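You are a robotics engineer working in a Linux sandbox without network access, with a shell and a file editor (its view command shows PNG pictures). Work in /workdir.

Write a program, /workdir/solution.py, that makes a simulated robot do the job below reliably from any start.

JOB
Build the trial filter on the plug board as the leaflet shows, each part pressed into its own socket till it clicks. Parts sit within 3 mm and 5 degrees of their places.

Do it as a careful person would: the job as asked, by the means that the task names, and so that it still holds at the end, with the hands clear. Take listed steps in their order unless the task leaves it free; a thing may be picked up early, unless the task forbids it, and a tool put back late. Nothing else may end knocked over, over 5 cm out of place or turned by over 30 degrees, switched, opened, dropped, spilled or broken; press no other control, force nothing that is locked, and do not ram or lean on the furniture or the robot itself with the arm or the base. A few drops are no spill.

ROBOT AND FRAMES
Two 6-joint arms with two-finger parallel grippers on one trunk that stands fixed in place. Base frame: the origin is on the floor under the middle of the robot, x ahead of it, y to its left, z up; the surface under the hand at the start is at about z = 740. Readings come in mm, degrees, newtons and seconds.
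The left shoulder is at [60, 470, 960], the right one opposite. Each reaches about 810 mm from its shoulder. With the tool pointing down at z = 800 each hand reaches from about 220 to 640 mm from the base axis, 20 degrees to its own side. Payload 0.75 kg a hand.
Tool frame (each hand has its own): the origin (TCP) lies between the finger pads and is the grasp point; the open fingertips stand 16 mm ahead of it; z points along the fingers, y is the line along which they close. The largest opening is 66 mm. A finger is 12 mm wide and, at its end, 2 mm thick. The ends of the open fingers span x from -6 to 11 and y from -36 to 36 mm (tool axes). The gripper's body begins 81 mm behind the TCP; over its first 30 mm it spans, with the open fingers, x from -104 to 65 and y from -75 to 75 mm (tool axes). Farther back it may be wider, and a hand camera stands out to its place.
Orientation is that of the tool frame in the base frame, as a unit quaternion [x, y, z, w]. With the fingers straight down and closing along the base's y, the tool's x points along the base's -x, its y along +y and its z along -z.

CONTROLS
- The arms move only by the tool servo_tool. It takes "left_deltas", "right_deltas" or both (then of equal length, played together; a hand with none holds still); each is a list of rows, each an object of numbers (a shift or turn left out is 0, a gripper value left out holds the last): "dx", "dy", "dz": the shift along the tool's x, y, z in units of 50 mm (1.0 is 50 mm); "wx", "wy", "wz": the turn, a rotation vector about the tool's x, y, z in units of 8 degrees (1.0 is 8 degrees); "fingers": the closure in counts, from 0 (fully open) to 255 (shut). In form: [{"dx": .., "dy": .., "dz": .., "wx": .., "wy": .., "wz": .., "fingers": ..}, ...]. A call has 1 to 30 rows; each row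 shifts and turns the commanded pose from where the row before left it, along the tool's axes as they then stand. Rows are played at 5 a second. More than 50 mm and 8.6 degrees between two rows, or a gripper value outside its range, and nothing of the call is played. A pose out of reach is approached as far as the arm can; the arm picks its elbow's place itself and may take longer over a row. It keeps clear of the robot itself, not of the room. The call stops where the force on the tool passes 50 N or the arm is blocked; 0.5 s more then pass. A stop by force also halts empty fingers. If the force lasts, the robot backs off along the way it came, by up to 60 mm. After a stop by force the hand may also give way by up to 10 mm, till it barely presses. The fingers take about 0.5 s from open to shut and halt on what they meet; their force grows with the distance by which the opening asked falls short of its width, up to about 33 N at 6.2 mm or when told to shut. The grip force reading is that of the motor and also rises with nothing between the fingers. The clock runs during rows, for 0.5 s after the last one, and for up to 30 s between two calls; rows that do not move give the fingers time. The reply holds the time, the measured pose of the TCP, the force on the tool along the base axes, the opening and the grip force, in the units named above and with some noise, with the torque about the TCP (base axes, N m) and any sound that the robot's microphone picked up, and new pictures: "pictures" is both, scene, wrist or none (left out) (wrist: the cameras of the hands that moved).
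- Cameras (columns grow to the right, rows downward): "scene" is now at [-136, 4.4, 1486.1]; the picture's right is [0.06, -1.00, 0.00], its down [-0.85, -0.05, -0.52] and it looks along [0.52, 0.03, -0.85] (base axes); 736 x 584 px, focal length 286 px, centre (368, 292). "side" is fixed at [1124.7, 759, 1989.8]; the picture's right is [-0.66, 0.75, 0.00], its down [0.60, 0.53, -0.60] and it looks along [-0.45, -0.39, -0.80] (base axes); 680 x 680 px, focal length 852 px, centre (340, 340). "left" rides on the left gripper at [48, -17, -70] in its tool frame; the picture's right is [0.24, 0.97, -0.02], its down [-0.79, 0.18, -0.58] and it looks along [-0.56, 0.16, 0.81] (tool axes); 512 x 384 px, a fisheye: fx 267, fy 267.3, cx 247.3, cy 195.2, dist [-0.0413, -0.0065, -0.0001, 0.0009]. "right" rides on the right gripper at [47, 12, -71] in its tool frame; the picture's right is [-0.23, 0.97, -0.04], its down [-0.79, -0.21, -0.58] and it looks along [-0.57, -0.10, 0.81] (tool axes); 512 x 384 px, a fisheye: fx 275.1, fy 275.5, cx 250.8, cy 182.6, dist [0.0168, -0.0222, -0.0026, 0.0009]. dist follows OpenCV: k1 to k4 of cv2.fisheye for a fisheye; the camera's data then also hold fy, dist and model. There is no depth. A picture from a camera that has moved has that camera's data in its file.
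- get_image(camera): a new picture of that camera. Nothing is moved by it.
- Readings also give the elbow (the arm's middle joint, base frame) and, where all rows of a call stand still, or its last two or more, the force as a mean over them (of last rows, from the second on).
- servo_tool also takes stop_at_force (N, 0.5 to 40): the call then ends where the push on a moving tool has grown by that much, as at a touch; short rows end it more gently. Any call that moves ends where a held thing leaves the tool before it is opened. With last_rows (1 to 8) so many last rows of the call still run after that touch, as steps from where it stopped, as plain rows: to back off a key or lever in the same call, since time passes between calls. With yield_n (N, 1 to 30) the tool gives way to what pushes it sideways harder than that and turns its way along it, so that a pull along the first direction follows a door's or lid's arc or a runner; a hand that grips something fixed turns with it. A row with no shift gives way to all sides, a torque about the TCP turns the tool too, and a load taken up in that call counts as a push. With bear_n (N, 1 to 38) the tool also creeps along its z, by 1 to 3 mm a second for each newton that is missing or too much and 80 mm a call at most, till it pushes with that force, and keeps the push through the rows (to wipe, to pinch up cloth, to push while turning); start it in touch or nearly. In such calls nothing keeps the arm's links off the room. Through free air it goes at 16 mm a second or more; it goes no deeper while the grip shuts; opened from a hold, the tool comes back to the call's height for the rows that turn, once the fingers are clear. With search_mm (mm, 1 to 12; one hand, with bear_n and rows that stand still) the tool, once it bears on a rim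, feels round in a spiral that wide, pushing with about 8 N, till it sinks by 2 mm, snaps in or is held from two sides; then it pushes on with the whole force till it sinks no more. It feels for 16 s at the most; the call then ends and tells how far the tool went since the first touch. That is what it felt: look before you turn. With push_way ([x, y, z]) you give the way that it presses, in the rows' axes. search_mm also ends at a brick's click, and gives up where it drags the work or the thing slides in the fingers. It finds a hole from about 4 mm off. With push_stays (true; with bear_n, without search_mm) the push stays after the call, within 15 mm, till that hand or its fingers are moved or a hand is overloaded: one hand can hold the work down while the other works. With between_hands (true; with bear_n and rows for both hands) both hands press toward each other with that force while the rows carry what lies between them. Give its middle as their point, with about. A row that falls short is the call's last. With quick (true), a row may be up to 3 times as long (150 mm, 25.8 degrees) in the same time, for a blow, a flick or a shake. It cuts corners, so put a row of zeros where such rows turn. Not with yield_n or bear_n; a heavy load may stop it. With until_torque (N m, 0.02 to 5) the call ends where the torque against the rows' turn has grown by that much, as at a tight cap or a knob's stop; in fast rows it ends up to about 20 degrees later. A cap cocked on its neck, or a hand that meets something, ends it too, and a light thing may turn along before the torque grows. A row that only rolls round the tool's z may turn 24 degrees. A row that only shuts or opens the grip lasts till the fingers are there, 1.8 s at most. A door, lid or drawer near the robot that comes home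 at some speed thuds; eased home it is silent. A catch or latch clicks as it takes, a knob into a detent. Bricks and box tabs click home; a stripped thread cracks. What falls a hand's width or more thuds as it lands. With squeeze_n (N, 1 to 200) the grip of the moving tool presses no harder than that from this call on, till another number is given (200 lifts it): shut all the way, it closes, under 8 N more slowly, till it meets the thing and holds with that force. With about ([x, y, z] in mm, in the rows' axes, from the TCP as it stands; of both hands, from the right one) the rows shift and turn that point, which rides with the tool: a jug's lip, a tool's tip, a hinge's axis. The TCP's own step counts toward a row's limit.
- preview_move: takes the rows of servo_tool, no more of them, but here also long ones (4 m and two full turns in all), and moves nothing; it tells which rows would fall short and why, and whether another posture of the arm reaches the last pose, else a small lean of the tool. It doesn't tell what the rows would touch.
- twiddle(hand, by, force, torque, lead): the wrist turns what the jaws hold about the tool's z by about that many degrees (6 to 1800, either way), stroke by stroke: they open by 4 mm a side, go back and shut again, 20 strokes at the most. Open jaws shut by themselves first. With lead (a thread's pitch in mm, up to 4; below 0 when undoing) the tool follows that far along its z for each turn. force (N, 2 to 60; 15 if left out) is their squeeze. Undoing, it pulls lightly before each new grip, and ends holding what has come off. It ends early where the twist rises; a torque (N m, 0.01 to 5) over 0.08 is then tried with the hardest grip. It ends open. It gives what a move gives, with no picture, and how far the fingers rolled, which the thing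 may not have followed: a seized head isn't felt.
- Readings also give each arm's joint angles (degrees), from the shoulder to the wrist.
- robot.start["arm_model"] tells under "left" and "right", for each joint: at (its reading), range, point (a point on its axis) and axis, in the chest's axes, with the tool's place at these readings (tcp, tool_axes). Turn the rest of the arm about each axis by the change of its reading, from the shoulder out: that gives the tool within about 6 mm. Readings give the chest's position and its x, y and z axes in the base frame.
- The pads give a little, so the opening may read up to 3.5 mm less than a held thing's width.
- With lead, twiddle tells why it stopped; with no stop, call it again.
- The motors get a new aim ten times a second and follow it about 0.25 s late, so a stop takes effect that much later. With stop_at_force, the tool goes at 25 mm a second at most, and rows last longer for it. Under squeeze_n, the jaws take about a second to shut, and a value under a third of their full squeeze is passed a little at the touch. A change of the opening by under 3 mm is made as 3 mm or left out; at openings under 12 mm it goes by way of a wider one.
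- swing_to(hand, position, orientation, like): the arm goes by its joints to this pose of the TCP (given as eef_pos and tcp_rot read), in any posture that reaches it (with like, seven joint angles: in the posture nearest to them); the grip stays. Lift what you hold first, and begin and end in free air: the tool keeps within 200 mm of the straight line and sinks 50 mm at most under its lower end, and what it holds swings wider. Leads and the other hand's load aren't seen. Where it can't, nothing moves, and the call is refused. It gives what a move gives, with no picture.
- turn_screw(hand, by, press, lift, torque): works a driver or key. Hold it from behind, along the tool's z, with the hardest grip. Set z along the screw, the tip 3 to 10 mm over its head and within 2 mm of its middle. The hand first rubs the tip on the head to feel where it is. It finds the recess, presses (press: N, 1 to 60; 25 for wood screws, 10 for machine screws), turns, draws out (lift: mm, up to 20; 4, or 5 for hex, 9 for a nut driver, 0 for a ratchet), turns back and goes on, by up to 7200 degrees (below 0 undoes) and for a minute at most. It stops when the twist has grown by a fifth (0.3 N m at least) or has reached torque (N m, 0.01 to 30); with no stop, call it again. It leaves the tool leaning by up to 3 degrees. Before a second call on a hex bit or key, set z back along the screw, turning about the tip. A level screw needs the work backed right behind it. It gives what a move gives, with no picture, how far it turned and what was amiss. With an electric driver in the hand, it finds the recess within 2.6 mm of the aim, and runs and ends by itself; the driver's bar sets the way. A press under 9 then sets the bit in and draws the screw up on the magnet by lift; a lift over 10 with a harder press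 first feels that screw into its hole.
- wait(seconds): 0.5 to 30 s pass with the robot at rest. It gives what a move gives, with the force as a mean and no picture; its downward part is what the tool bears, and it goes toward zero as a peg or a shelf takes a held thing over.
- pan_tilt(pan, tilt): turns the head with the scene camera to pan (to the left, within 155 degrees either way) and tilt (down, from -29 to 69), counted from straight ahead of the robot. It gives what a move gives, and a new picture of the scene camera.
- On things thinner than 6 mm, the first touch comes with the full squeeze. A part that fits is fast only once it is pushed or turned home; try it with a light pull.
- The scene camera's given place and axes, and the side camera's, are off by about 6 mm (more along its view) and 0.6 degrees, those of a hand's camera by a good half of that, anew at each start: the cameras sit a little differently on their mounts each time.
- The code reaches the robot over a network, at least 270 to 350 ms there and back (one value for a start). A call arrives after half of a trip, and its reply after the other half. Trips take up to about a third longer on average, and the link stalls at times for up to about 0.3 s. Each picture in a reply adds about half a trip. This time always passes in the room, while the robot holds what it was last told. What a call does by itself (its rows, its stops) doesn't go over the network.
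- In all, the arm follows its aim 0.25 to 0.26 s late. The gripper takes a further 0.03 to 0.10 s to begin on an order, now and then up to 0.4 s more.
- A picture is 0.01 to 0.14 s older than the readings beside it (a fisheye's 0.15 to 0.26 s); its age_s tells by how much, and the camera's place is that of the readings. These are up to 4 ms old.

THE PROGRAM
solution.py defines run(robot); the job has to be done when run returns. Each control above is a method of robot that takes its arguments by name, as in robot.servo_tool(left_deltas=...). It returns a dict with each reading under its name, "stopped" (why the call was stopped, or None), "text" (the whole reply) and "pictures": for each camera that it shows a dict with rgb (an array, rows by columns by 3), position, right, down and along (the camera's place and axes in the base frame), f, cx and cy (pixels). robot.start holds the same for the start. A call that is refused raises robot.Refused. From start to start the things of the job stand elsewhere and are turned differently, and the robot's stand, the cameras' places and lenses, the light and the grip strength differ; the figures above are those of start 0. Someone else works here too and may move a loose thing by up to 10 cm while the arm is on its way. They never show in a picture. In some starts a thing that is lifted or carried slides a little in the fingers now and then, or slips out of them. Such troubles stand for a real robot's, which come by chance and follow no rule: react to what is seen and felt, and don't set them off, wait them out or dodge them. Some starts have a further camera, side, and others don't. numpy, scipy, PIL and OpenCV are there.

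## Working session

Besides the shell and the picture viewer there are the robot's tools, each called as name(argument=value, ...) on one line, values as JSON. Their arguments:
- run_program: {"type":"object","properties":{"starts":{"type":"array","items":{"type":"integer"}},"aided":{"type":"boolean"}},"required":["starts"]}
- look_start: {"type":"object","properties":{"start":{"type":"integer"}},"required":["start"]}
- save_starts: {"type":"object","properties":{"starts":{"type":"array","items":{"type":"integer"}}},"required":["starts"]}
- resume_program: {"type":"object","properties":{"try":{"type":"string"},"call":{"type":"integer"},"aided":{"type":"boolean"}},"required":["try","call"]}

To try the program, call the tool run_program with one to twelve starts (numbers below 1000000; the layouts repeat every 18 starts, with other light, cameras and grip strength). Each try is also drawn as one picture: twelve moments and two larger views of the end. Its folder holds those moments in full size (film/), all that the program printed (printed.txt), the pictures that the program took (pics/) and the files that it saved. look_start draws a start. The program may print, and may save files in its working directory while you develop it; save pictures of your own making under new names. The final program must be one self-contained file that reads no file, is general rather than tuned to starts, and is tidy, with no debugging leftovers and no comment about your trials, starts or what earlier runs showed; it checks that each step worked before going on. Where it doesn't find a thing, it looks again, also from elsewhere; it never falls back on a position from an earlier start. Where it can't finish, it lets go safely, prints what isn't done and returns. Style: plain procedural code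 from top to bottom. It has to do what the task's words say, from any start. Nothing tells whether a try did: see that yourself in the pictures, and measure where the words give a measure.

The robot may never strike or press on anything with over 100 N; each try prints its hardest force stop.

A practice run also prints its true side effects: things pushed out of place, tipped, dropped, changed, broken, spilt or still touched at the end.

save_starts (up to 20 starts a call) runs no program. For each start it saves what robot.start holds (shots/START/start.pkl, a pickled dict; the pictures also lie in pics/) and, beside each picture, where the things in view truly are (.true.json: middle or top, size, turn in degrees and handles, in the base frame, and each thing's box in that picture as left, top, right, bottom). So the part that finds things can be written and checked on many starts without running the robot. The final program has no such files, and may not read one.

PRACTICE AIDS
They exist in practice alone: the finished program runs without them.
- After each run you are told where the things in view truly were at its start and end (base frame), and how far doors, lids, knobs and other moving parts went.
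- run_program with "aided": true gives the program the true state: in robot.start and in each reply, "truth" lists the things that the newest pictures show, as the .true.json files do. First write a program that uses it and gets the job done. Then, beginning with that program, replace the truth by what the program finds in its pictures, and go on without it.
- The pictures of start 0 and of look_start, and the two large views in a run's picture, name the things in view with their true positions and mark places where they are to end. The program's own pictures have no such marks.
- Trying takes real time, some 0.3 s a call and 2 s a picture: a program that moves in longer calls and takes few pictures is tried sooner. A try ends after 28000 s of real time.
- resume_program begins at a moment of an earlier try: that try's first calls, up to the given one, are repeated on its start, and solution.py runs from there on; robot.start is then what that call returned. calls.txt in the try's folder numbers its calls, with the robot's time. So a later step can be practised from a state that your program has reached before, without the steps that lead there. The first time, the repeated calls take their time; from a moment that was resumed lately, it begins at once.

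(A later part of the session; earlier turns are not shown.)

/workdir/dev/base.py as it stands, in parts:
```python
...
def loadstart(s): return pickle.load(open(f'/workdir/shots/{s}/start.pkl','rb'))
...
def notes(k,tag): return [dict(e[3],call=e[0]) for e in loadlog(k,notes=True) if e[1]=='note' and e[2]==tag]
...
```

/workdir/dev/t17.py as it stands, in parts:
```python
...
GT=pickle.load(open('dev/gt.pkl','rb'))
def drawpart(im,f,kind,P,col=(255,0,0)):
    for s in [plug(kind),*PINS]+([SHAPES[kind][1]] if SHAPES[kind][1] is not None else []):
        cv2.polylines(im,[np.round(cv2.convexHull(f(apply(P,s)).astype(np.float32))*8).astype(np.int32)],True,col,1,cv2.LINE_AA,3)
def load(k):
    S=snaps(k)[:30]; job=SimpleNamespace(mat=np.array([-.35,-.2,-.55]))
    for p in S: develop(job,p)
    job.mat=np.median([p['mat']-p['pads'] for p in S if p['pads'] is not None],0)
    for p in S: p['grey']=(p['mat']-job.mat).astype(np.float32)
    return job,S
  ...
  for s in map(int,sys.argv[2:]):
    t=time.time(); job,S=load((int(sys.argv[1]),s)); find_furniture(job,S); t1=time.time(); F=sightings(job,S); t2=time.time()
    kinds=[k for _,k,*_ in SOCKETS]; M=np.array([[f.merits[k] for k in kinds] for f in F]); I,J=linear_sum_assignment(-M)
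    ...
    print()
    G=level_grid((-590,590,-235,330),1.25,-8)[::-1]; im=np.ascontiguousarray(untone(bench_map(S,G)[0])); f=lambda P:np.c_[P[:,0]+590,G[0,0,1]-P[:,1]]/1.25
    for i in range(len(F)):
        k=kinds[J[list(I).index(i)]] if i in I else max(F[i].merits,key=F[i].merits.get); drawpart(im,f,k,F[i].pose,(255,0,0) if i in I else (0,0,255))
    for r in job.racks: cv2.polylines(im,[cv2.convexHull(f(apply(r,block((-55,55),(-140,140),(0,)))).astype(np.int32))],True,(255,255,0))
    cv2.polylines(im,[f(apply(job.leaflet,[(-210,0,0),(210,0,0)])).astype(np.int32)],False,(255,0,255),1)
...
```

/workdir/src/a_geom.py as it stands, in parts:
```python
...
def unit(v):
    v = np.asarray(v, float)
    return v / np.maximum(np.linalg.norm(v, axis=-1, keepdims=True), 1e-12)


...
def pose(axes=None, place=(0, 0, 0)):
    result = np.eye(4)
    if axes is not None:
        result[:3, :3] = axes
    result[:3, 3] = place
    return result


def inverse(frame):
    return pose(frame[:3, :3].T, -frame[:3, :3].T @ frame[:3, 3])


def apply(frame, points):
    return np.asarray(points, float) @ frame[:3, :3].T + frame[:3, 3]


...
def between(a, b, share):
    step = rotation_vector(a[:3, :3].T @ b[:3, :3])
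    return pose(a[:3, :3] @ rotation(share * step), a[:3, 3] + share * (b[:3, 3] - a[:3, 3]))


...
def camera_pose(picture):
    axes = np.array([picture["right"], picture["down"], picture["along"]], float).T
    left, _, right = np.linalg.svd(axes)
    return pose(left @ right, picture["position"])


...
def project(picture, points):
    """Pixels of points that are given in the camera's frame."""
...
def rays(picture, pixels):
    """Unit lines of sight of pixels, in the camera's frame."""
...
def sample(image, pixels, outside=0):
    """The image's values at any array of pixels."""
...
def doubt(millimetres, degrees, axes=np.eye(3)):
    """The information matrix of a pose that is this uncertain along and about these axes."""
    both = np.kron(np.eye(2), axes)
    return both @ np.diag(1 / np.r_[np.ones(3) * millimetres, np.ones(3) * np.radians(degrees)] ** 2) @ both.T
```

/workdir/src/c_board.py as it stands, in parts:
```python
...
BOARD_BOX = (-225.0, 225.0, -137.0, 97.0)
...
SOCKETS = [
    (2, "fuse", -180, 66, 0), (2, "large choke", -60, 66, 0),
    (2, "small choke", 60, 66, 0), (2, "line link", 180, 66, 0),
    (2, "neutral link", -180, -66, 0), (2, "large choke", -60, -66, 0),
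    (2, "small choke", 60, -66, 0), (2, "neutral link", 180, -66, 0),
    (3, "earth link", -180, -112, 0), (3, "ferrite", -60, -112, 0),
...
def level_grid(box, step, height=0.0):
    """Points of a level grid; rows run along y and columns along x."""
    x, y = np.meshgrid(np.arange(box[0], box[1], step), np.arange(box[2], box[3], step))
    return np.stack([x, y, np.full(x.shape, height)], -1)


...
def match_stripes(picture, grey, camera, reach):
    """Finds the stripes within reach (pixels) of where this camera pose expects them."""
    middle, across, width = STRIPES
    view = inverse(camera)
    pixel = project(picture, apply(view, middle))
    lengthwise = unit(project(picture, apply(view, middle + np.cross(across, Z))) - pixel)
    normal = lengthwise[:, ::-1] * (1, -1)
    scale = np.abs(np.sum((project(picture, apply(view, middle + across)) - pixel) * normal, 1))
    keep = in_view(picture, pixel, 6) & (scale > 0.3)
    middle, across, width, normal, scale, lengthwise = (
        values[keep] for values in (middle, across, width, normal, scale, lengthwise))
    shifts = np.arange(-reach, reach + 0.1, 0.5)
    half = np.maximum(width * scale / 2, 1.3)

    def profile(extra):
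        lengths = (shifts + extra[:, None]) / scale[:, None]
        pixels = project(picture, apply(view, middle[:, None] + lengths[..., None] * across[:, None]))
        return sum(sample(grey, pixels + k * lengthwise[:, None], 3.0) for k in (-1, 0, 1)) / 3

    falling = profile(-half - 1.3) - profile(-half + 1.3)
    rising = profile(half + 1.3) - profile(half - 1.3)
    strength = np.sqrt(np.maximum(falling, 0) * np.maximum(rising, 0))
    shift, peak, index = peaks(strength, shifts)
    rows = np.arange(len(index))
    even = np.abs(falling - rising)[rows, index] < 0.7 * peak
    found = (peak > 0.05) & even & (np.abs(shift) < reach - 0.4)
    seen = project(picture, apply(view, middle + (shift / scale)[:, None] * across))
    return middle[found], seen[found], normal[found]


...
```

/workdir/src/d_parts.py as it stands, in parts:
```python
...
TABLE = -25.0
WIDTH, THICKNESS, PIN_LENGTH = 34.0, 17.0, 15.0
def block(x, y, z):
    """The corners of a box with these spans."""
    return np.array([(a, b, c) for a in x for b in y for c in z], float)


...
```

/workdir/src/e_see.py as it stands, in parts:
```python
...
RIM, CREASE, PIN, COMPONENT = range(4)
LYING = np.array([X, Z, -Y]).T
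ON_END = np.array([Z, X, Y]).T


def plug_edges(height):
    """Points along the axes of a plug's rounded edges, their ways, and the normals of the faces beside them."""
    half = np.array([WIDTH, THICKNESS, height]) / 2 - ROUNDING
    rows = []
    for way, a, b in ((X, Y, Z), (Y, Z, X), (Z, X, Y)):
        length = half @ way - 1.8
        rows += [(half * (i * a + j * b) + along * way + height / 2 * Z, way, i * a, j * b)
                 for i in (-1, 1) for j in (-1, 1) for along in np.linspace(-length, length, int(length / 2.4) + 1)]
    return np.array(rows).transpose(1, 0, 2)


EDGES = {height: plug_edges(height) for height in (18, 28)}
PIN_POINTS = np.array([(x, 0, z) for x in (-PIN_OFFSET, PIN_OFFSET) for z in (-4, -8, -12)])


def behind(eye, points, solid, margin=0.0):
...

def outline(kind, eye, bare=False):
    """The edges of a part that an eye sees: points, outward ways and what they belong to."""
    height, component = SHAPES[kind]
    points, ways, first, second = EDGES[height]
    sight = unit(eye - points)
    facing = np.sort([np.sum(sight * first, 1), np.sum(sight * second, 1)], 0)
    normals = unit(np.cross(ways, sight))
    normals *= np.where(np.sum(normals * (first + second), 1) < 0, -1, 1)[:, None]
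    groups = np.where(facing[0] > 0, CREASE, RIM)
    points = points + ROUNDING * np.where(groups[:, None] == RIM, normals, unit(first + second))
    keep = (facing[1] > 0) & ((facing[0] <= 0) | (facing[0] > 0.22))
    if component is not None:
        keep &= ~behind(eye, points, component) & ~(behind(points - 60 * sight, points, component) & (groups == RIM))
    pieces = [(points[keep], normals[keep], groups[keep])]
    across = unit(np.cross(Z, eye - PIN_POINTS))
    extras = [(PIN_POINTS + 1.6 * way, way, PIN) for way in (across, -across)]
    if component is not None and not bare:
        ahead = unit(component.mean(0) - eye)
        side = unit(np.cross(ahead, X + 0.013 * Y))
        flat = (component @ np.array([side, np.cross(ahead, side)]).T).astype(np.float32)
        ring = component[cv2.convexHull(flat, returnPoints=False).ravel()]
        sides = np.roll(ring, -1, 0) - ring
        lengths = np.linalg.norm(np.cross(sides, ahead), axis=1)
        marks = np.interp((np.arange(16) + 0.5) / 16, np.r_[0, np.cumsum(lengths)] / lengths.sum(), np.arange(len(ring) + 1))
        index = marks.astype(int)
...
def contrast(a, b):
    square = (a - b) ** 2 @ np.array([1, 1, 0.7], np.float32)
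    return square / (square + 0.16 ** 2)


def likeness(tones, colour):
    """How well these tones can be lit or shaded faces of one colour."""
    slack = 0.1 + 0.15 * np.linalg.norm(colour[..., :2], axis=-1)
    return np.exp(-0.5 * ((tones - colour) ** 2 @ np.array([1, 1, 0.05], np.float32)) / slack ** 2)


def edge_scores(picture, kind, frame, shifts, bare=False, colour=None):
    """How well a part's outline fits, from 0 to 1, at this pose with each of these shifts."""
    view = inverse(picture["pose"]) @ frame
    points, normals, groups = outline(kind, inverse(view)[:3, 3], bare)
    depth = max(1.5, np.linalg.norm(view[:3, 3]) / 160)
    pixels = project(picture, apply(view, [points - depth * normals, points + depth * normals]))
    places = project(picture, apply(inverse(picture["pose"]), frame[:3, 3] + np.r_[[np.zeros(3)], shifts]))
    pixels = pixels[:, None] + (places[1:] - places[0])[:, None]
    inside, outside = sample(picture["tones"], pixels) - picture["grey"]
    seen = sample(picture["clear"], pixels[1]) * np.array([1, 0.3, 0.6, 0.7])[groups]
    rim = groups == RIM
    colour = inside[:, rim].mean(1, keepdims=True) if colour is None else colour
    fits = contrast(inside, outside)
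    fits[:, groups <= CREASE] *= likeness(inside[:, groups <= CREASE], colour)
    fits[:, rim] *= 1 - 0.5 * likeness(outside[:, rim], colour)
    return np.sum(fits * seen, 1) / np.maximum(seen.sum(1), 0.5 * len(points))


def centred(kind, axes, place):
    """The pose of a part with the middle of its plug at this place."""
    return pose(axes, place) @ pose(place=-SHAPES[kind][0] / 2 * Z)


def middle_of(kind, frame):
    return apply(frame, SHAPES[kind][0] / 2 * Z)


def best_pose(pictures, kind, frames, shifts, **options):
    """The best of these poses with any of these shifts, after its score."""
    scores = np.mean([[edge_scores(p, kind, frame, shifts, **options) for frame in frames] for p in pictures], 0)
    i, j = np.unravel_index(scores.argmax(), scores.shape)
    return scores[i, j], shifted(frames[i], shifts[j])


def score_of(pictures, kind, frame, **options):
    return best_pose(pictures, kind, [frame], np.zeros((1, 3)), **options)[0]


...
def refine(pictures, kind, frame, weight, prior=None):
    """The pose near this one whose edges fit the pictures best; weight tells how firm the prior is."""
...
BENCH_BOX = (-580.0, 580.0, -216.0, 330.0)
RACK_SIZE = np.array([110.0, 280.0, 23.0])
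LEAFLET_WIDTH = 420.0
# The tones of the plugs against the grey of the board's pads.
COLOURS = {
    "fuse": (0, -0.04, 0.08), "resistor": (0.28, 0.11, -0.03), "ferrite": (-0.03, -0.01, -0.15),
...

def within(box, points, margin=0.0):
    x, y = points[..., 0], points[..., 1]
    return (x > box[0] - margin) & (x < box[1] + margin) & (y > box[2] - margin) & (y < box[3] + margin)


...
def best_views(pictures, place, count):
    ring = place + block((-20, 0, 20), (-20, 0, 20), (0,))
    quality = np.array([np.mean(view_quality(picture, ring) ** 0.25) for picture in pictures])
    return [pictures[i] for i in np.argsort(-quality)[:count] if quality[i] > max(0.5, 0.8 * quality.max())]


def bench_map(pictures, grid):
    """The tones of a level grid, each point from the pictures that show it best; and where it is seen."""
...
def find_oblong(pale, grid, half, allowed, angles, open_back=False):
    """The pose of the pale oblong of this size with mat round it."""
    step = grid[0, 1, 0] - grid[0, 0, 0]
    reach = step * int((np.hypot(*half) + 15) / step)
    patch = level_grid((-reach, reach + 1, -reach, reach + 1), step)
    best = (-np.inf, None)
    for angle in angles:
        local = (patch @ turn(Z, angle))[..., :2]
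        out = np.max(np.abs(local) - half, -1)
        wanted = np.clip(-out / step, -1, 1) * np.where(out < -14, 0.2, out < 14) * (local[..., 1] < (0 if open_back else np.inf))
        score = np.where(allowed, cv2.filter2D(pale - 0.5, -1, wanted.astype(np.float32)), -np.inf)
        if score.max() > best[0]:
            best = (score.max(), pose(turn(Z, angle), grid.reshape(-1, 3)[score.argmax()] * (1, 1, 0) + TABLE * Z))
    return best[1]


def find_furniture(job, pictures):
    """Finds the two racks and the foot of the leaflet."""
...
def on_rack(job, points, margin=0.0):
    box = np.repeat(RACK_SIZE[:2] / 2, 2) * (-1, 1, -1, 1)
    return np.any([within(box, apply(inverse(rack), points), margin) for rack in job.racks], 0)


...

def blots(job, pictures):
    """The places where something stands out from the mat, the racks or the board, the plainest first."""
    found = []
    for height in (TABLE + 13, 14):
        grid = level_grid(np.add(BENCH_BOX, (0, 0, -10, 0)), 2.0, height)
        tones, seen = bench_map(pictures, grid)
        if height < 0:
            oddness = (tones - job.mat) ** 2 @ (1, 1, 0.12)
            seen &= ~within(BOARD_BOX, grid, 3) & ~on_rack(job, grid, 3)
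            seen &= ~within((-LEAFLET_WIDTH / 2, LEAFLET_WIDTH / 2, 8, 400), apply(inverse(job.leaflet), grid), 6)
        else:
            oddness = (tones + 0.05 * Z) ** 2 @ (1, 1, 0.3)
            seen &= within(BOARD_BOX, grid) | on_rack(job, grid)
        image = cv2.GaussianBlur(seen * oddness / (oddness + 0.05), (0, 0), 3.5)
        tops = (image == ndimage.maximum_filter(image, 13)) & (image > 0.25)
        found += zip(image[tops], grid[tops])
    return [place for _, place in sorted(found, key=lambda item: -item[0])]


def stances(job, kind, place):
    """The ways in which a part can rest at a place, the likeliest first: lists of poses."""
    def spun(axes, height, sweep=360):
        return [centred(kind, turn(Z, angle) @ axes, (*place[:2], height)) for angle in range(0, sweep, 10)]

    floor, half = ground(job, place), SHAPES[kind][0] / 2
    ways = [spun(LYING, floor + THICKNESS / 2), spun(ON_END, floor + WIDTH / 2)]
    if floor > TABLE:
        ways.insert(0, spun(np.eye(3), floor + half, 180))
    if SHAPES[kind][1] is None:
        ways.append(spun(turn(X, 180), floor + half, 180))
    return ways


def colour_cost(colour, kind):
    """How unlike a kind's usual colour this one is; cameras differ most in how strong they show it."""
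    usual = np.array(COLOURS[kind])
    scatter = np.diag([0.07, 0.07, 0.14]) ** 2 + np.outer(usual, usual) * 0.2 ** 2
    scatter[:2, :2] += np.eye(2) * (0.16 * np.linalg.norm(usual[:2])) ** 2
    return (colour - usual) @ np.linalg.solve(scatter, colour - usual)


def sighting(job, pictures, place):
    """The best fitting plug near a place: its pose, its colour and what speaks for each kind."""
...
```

View /workdir/m.png

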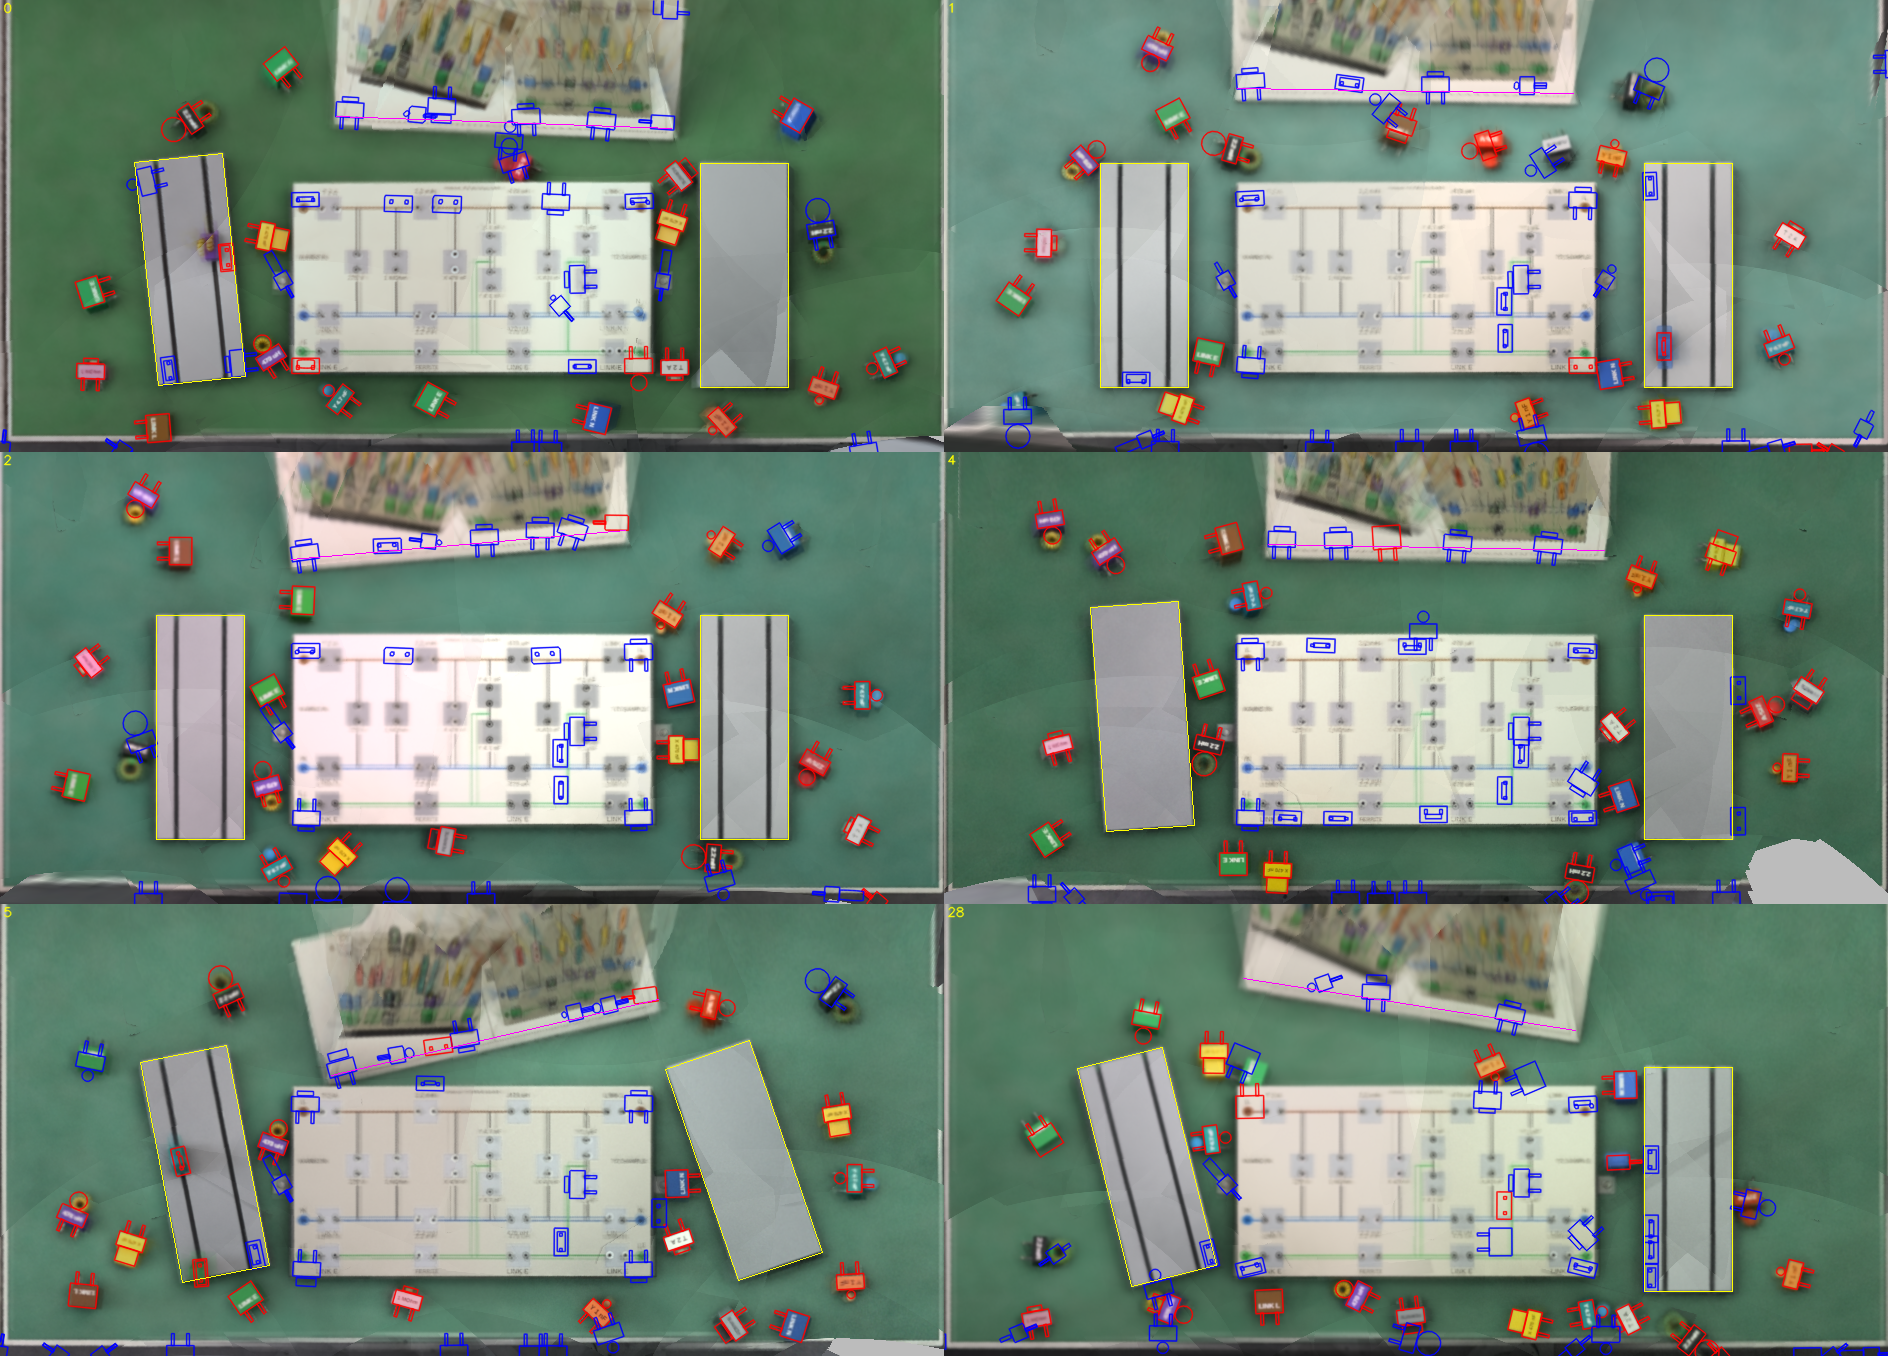

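```bash
cd /workdir && python3 - <<'E'
s=open('src/e_see.py').read()
a=s.index('def edge_scores'); b=s.index('def centred')
s=s[:a]+'''def colour_costs(tones, usual):
    """How unlike a usual colour these tones are; cameras differ most in how strong they show it."""
    usual = np.array(usual)
    scatter = np.diag([0.07, 0.07, 0.17]) ** 2 + np.outer(usual, usual) * 0.2 ** 2
    scatter[:2, :2] += np.eye(2) * (0.16 * np.linalg.norm(usual[:2])) ** 2
    return np.sum((tones - usual) @ np.linalg.inv(scatter) * (tones - usual), -1)


def edge_scores(picture, kind, frame, shifts):
    """How well a part fits a picture, from 0 to 1, at this pose with each of these shifts."""
    view = inverse(picture["pose"]) @ frame
    eye = inverse(view)[:3, 3]
    points, normals, groups = outline(kind, eye)
    depth = max(1.5, np.linalg.norm(eye) / 160)
    places = project(picture, apply(inverse(picture["pose"]), frame[:3, 3] + np.r_[[np.zeros(3)], shifts]))
    moves = (places[1:] - places[0])[:, None]
    pixels = project(picture, apply(view, [points - depth * normals, points + depth * normals]))[:, None] + moves
    inside, outside = sample(picture["tones"], pixels) - picture["grey"]
    rim, pin, top = groups == RIM, groups == PIN, groups == COMPONENT
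    colour = np.median(inside[:, rim], 1, keepdims=True)
    plug_tone, top_tone = COLOURS[kind]
    fits = contrast(inside, outside)
    fits[:, groups <= CREASE] *= likeness(inside[:, groups <= CREASE], colour)
    fits[:, rim] *= 1 - 0.5 * likeness(outside[:, rim], colour)
    fits[:, top] *= 0.2 + 0.8 * likeness(inside[:, top], np.array(top_tone or plug_tone), 1.4)
    beyond = sample(picture["tones"], project(picture, apply(view, points[pin] - (3.2 + depth) * normals[pin])) + moves)
    beyond = beyond - picture["grey"]
    fits[:, pin] = np.minimum(fits[:, pin], contrast(inside[:, pin], beyond))
    fits[:, pin] *= 1 - 0.7 * contrast(0.6 * beyond, 0.6 * outside[:, pin])
    seen = sample(picture["clear"], pixels[1]) * np.array([1, 0.3, 1, 1])[groups]
    scores = np.sum(fits * seen, 1) / np.maximum(seen.sum(1), 0.5 * len(points))
    if abs(unit(eye)[1]) > 0.4:
        label = sample(picture["tones"], project(picture, apply(view, LABEL * (1, np.sign(eye[1]), 1))) + moves)
        lettering = np.abs(label[:, :, 1:-1, 2] - label[:, :, (0, -1), 2].mean(2, keepdims=True)).mean(2)
        scores *= 0.7 + 0.3 * np.minimum(np.median(lettering, 1) / 0.06, 1)
    else:
        scores *= 0.9
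    return scores - 0.08 * np.log1p(colour_costs(colour[:, 0] + 0.1 * Z, plug_tone) / 6)


'''+s[b:]
s=s.replace('''for z in (-4, -8, -12)])
''','''for z in (-4, -8, -12)])
LABEL = block(np.arange(-10, 11, 2.5), (THICKNESS / 2,), (2.8, 7.5, 9, 10.5, 15.2)).reshape(-1, 5, 3)
''')
a=s.index('# The tones of the plugs'); b=s.index('def within')
s=s[:a].rstrip()+'\n\n\n'+s[b:]
s=s.replace('''ON_END = np.array([Z, X, Y]).T
''','''ON_END = np.array([Z, X, Y]).T
# The tones of each plug and its component, against the grey of the board's pads.
COLOURS = {
    "fuse": ((0, -0.04, 0.08), (0.05, -0.15, -0.15)),
    "resistor": ((0.28, 0.11, -0.03), (0.15, -0.28, -0.35)),
    "ferrite": ((-0.03, -0.01, -0.15), (-0.05, -0.03, -1.0)),
    "large choke": ((-0.03, -0.03, -1.18), (-0.1, -0.4, -0.75)),
    "small choke": ((0.32, 0.6, -0.44), (0.1, -0.75, -0.45)),
    "varistor": ((1.03, -0.13, -0.68), None),
    "film capacitor": ((0.07, -0.86, -0.21), None),
    "4.7 nF capacitor": ((-0.75, 0, -0.56), (-0.5, 0.25, -0.35)),
    "1 nF capacitor": ((0.4, -0.52, -0.35), None),
    "line link": ((0.36, -0.39, -0.68), None),
    "neutral link": ((-0.5, 0.48, -0.57), None),
    "earth link": ((-0.81, -0.57, -0.61), None),
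}
''')
s=s.replace('def outline(kind, eye, bare=False):','def outline(kind, eye):').replace('if component is not None and not bare:','if component is not None:')
s=s.replace('def likeness(tones, colour):','def likeness(tones, colour, leeway=1.0):').replace('slack = 0.1 + 0.15 * np.linalg.norm(colour[..., :2], axis=-1)','slack = leeway * (0.1 + 0.2 * np.linalg.norm(colour[..., :2], axis=-1))')
s=s.replace(', shifts, **options)',', shifts)').replace('def score_of(pictures, kind, frame, **options)','def score_of(pictures, kind, frame)').replace('np.zeros((1, 3)), **options)','np.zeros((1, 3)))')
a=s.index('def blots'); b=s.index('def stances')
s=s[:a]+'''def blots(job, pictures, kinds):
    """For each kind, the places where its colour stands out from the mat, the racks or the board."""
    found = {kind: [] for kind in kinds}
    for height in (TABLE + 15, 14):
        grid = level_grid(np.add(BENCH_BOX, (0, 0, -14, 0)), 2.0, height)
        tones, seen = bench_map(pictures, grid)
        if height < 0:
            oddness = (tones - job.mat) ** 2 @ (1, 1, 0.12)
            seen &= ~within(BOARD_BOX, grid, 4) & ~on_rack(job, grid, 4)
            seen &= ~within((-LEAFLET_WIDTH / 2, LEAFLET_WIDTH / 2, 6, 400), apply(inverse(job.leaflet), grid), 12)
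        else:
            oddness = (tones + 0.05 * Z) ** 2 @ (1, 1, 0.3)
            seen &= within(BOARD_BOX, grid, 3) | on_rack(job, grid, 3)
        for kind in kinds:
            match = np.exp(-colour_costs(tones, COLOURS[kind][0]) / 14)
            image = cv2.GaussianBlur(seen * match * oddness / (oddness + 0.04), (0, 0), 3.5)
            tops = (image == ndimage.maximum_filter(image, 15)) & (image > 0.08)
            found[kind] += zip(image[tops], grid[tops])
    return {kind: [place for _, place in sorted(items, key=lambda item: -item[0])] for kind, items in found.items()}


'''+s[b:]
s=s[:s.index('def colour_cost(')]+'''def sighting(job, pictures, kind, place):
    """The pose near a place in which a part of this kind fits the pictures best, after its score."""
    views = best_views(pictures, place, 3)
    shifts = level_grid((-15.75, 16, -15.75, 16), 2.25).reshape(-1, 3)
    best = (0, None)
    for frames in stances(job, kind, place):
        if not views or best[0] > SURE:
            break
        frame = best_pose(views[:2], kind, frames, shifts)[1]
        frame = refine(views, kind, frame, doubt((4, 4, 1.5), (3, 3, 8)))
        best = max(best, (score_of(views, kind, frame), frame), key=lambda item: item[0])
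    return best


def sightings(job, pictures, kinds, taken=()):
    """Finds a part for each of these kinds, away from places that are taken: (score, kind, pose)."""
    def free(place, others):
        return all(np.linalg.norm((place - other)[:2]) > 19 for other in others)

    found = []
    for kind, places in blots(job, pictures, set(kinds)).items():
        sure = []
        for place in [place for place in places if free(place, taken)][:kinds.count(kind) + 6]:
            if len(sure) < kinds.count(kind) and free(place, sure):
                score, frame = sighting(job, pictures, kind, place)
                found.append((score, kind, frame))
                sure += [middle_of(kind, frame)] if score > SURE else []
    kept, wanted, taken = [], list(kinds), list(taken)
    for score, kind, frame in sorted(found, key=lambda item: -item[0]):
        if score > FAINT and kind in wanted and free(middle_of(kind, frame), taken):
            kept.append((score, kind, frame))
            wanted.remove(kind)
            taken.append(middle_of(kind, frame))
    return kept
'''
s=s.replace('LEAFLET_WIDTH = 420.0\n','LEAFLET_WIDTH = 420.0\nFAINT, SURE = 0.25, 0.55\n')
s=s.replace("(local[..., 1] < (0 if open_back else np.inf))","(local[..., 1] < (16 - half[1] if open_back else np.inf))").replace("np.where(out < -14, 0.2, out < 14)","np.where(out < -14, 0.2, out < 14)")
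open('src/e_see.py','w').write(s)
t=open('dev/t17.py').read()
a=t.index("    t=time.time(); job,S"); b=t.index("    G=level_grid")
t=t[:a]+'''    t=time.time(); job,S=load((int(sys.argv[1]),s)); find_furniture(job,S); t1=time.time(); F=sightings(job,S,[k for _,k,*_ in SOCKETS]); t2=time.time()
    print(s,f'{t1-t:.1f}s {t2-t1:.1f}s found',len(F),np.sort([f[0] for f in F])[[0,1,2,3,10,-1]],job.leaflet[:2,3])
    for k,P,tt in GT.get(s,[]):
        d=[(np.linalg.norm((f[2]-P)[:2,3]),np.degrees(np.arccos(min(1,f[2][:3,2]@P[:3,2]))),f[0]) for f in F if f[1]==k]; d=min(d) if d else (99,99,0)
        if d[0]>3 or d[1]>8: print('   off',k,np.array(d),P[:2,3],tt['tilt'])
'''+t[b:]
a=t.index("    for i in range(len(F)):"); b=t.index("    for r in job.racks")
t=t[:a]+"    for sc,k,P in F: drawpart(im,f,k,P,(255,0,0) if sc>.5 else (0,0,255))\n"+t[b:]
open('dev/t17.py','w').write(t)
E
python3 dev/t17.py 10 0 1 2 4 5 28; cat > dev/t18.py <<'E'
from t17 import *
job,S=load((10,0)); find_furniture(job,S); A=notes((10,0),'arms')[0]['arms']; B=pose(place=(.5,-6,0))@between(A[0]['base'],A[1]['base'],.5)
p=loadstart(0)['pictures']['side']; C=inverse(job.leaflet)@B@camera_pose(p)
for px,x in (((75,278),210),((342,465),-210)):
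    r=C[:3,:3]@rays(p,px); print(C[:3,3]+r*(x-C[0,3])/r[0])
E
python3 dev/t18.py
```

```text
[210.   137.56 259.49]
[-210.    -12.02   -1.56]Traceback (most recent call last):
  File "/workdir/dev/t17.py", line 17, in <module>
    t=time.time(); job,S=load((int(sys.argv[1]),s)); find_furniture(job,S); t1=time.time(); F=sightings(job,S,[k for _,k,*_ in SOCKETS]); t2=time.time()
                                                                                              ~~~~~~~~~^^^^^^^^^^^^^^^^^^^^^^^^^^^^^^^^^
  File "/workdir/src/e_see.py", line 368, in sightings
    score, frame = sighting(job, pictures, kind, place)
                   ~~~~~~~~^^^^^^^^^^^^^^^^^^^^^^^^^^^^
  File "/workdir/src/e_see.py", line 352, in sighting
    frame = best_pose(views[:2], kind, frames, shifts)[1]
            ~~~~~~~~~^^^^^^^^^^^^^^^^^^^^^^^^^^^^^^^^^
  File "/workdir/src/e_see.py", line 149, in best_pose
    scores = np.mean([[edge_scores(p, kind, frame, shifts) for frame in frames] for p in pictures], 0)
                       ~~~~~~~~~~~^^^^^^^^^^^^^^^^^^^^^^^^
  File "/workdir/src/e_see.py", line 130, in edge_scores
    label = sample(picture["tones"], project(picture, apply(view, LABEL * (1, np.sign(eye[1]), 1))) + moves)
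                                     ~~~~~~~~~~~~~~~~~~~~~~~~~~~~~~~~~~~~~~~~~~~~~~~~~~~~~~~~~~~~~~~^~~~~~~
ValueError: operands could not be broadcast together with shapes (9,5,2) (225,1,2) 
```

```bash
cd /workdir && ls -la && wc -l src/*.py dev/*.py && cat mk.sh && nproc && free -g
```

```text
total 6096
drwxr-xr-x  9 agent agent    4096 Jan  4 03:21 .
drwxr-xr-x 22 root  root     4096 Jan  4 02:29 ..
drwxr-xr-x  2 agent agent    4096 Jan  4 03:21 __pycache__
drwxr-xr-x  2 agent agent    4096 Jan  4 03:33 dev
-rw-r--r--  1 agent agent     771 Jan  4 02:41 dump.py
-rw-r--r--  1 agent agent 3336358 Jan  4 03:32 m.png
-rw-r--r--  1 agent agent 2806087 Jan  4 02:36 m2.png
-rwxr-xr-x  1 agent agent     167 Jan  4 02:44 mk.sh
-rw-r--r--  1 agent agent     766 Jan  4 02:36 mont.py
drwxr-xr-x  2 agent agent    4096 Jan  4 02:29 pics
drwxr-xr-x 19 agent agent    4096 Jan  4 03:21 runs
drwxr-xr-x 40 agent agent    4096 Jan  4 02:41 shots
-rw-r--r--  1 agent agent   39243 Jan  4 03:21 solution.py
drwxr-xr-x  2 agent agent    4096 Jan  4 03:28 src
drwxr-xr-x  3 agent agent    4096 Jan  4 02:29 start0
  152 src/a_geom.py
  128 src/b_kin.py
  177 src/c_board.py
   78 src/d_parts.py
  377 src/e_see.py
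  181 src/f_move.py
   49 dev/base.py
   32 dev/e1.py
   43 dev/e2.py
   39 dev/e3.py
   25 dev/e4.py
   30 dev/e5.py
   22 dev/e6.py
   21 dev/e7.py
   23 dev/e8.py
   27 dev/e9.py
   33 dev/gt.py
    9 dev/t1.py
   10 dev/t10.py
   12 dev/t11.py
   15 dev/t12.py
   22 dev/t13.py
    6 dev/t14.py
   10 dev/t15.py
   23 dev/t16.py
   27 dev/t17.py
    5 dev/t18.py
   53 dev/t2.py
   11 dev/t3.py
   16 dev/t4.py
   30 dev/t5.py
   28 dev/t6.py
   30 dev/t7.py
   15 dev/t8.py
   13 dev/t9.py
   29 dev/wrap.py
   19 dev/x0.py
   24 dev/x1.py
 1844 total
#!/bin/bash
# usage: mk.sh [experiment files]  -> dev build of solution.py
cd /workdir; cat src/*.py "$@" dev/wrap.py > solution.py; python3 -m py_compile solution.py
2
               total        used        free      shared  buff/cache   available
Mem:               3           0           3           0           0           3
Swap:              0           0           0
```

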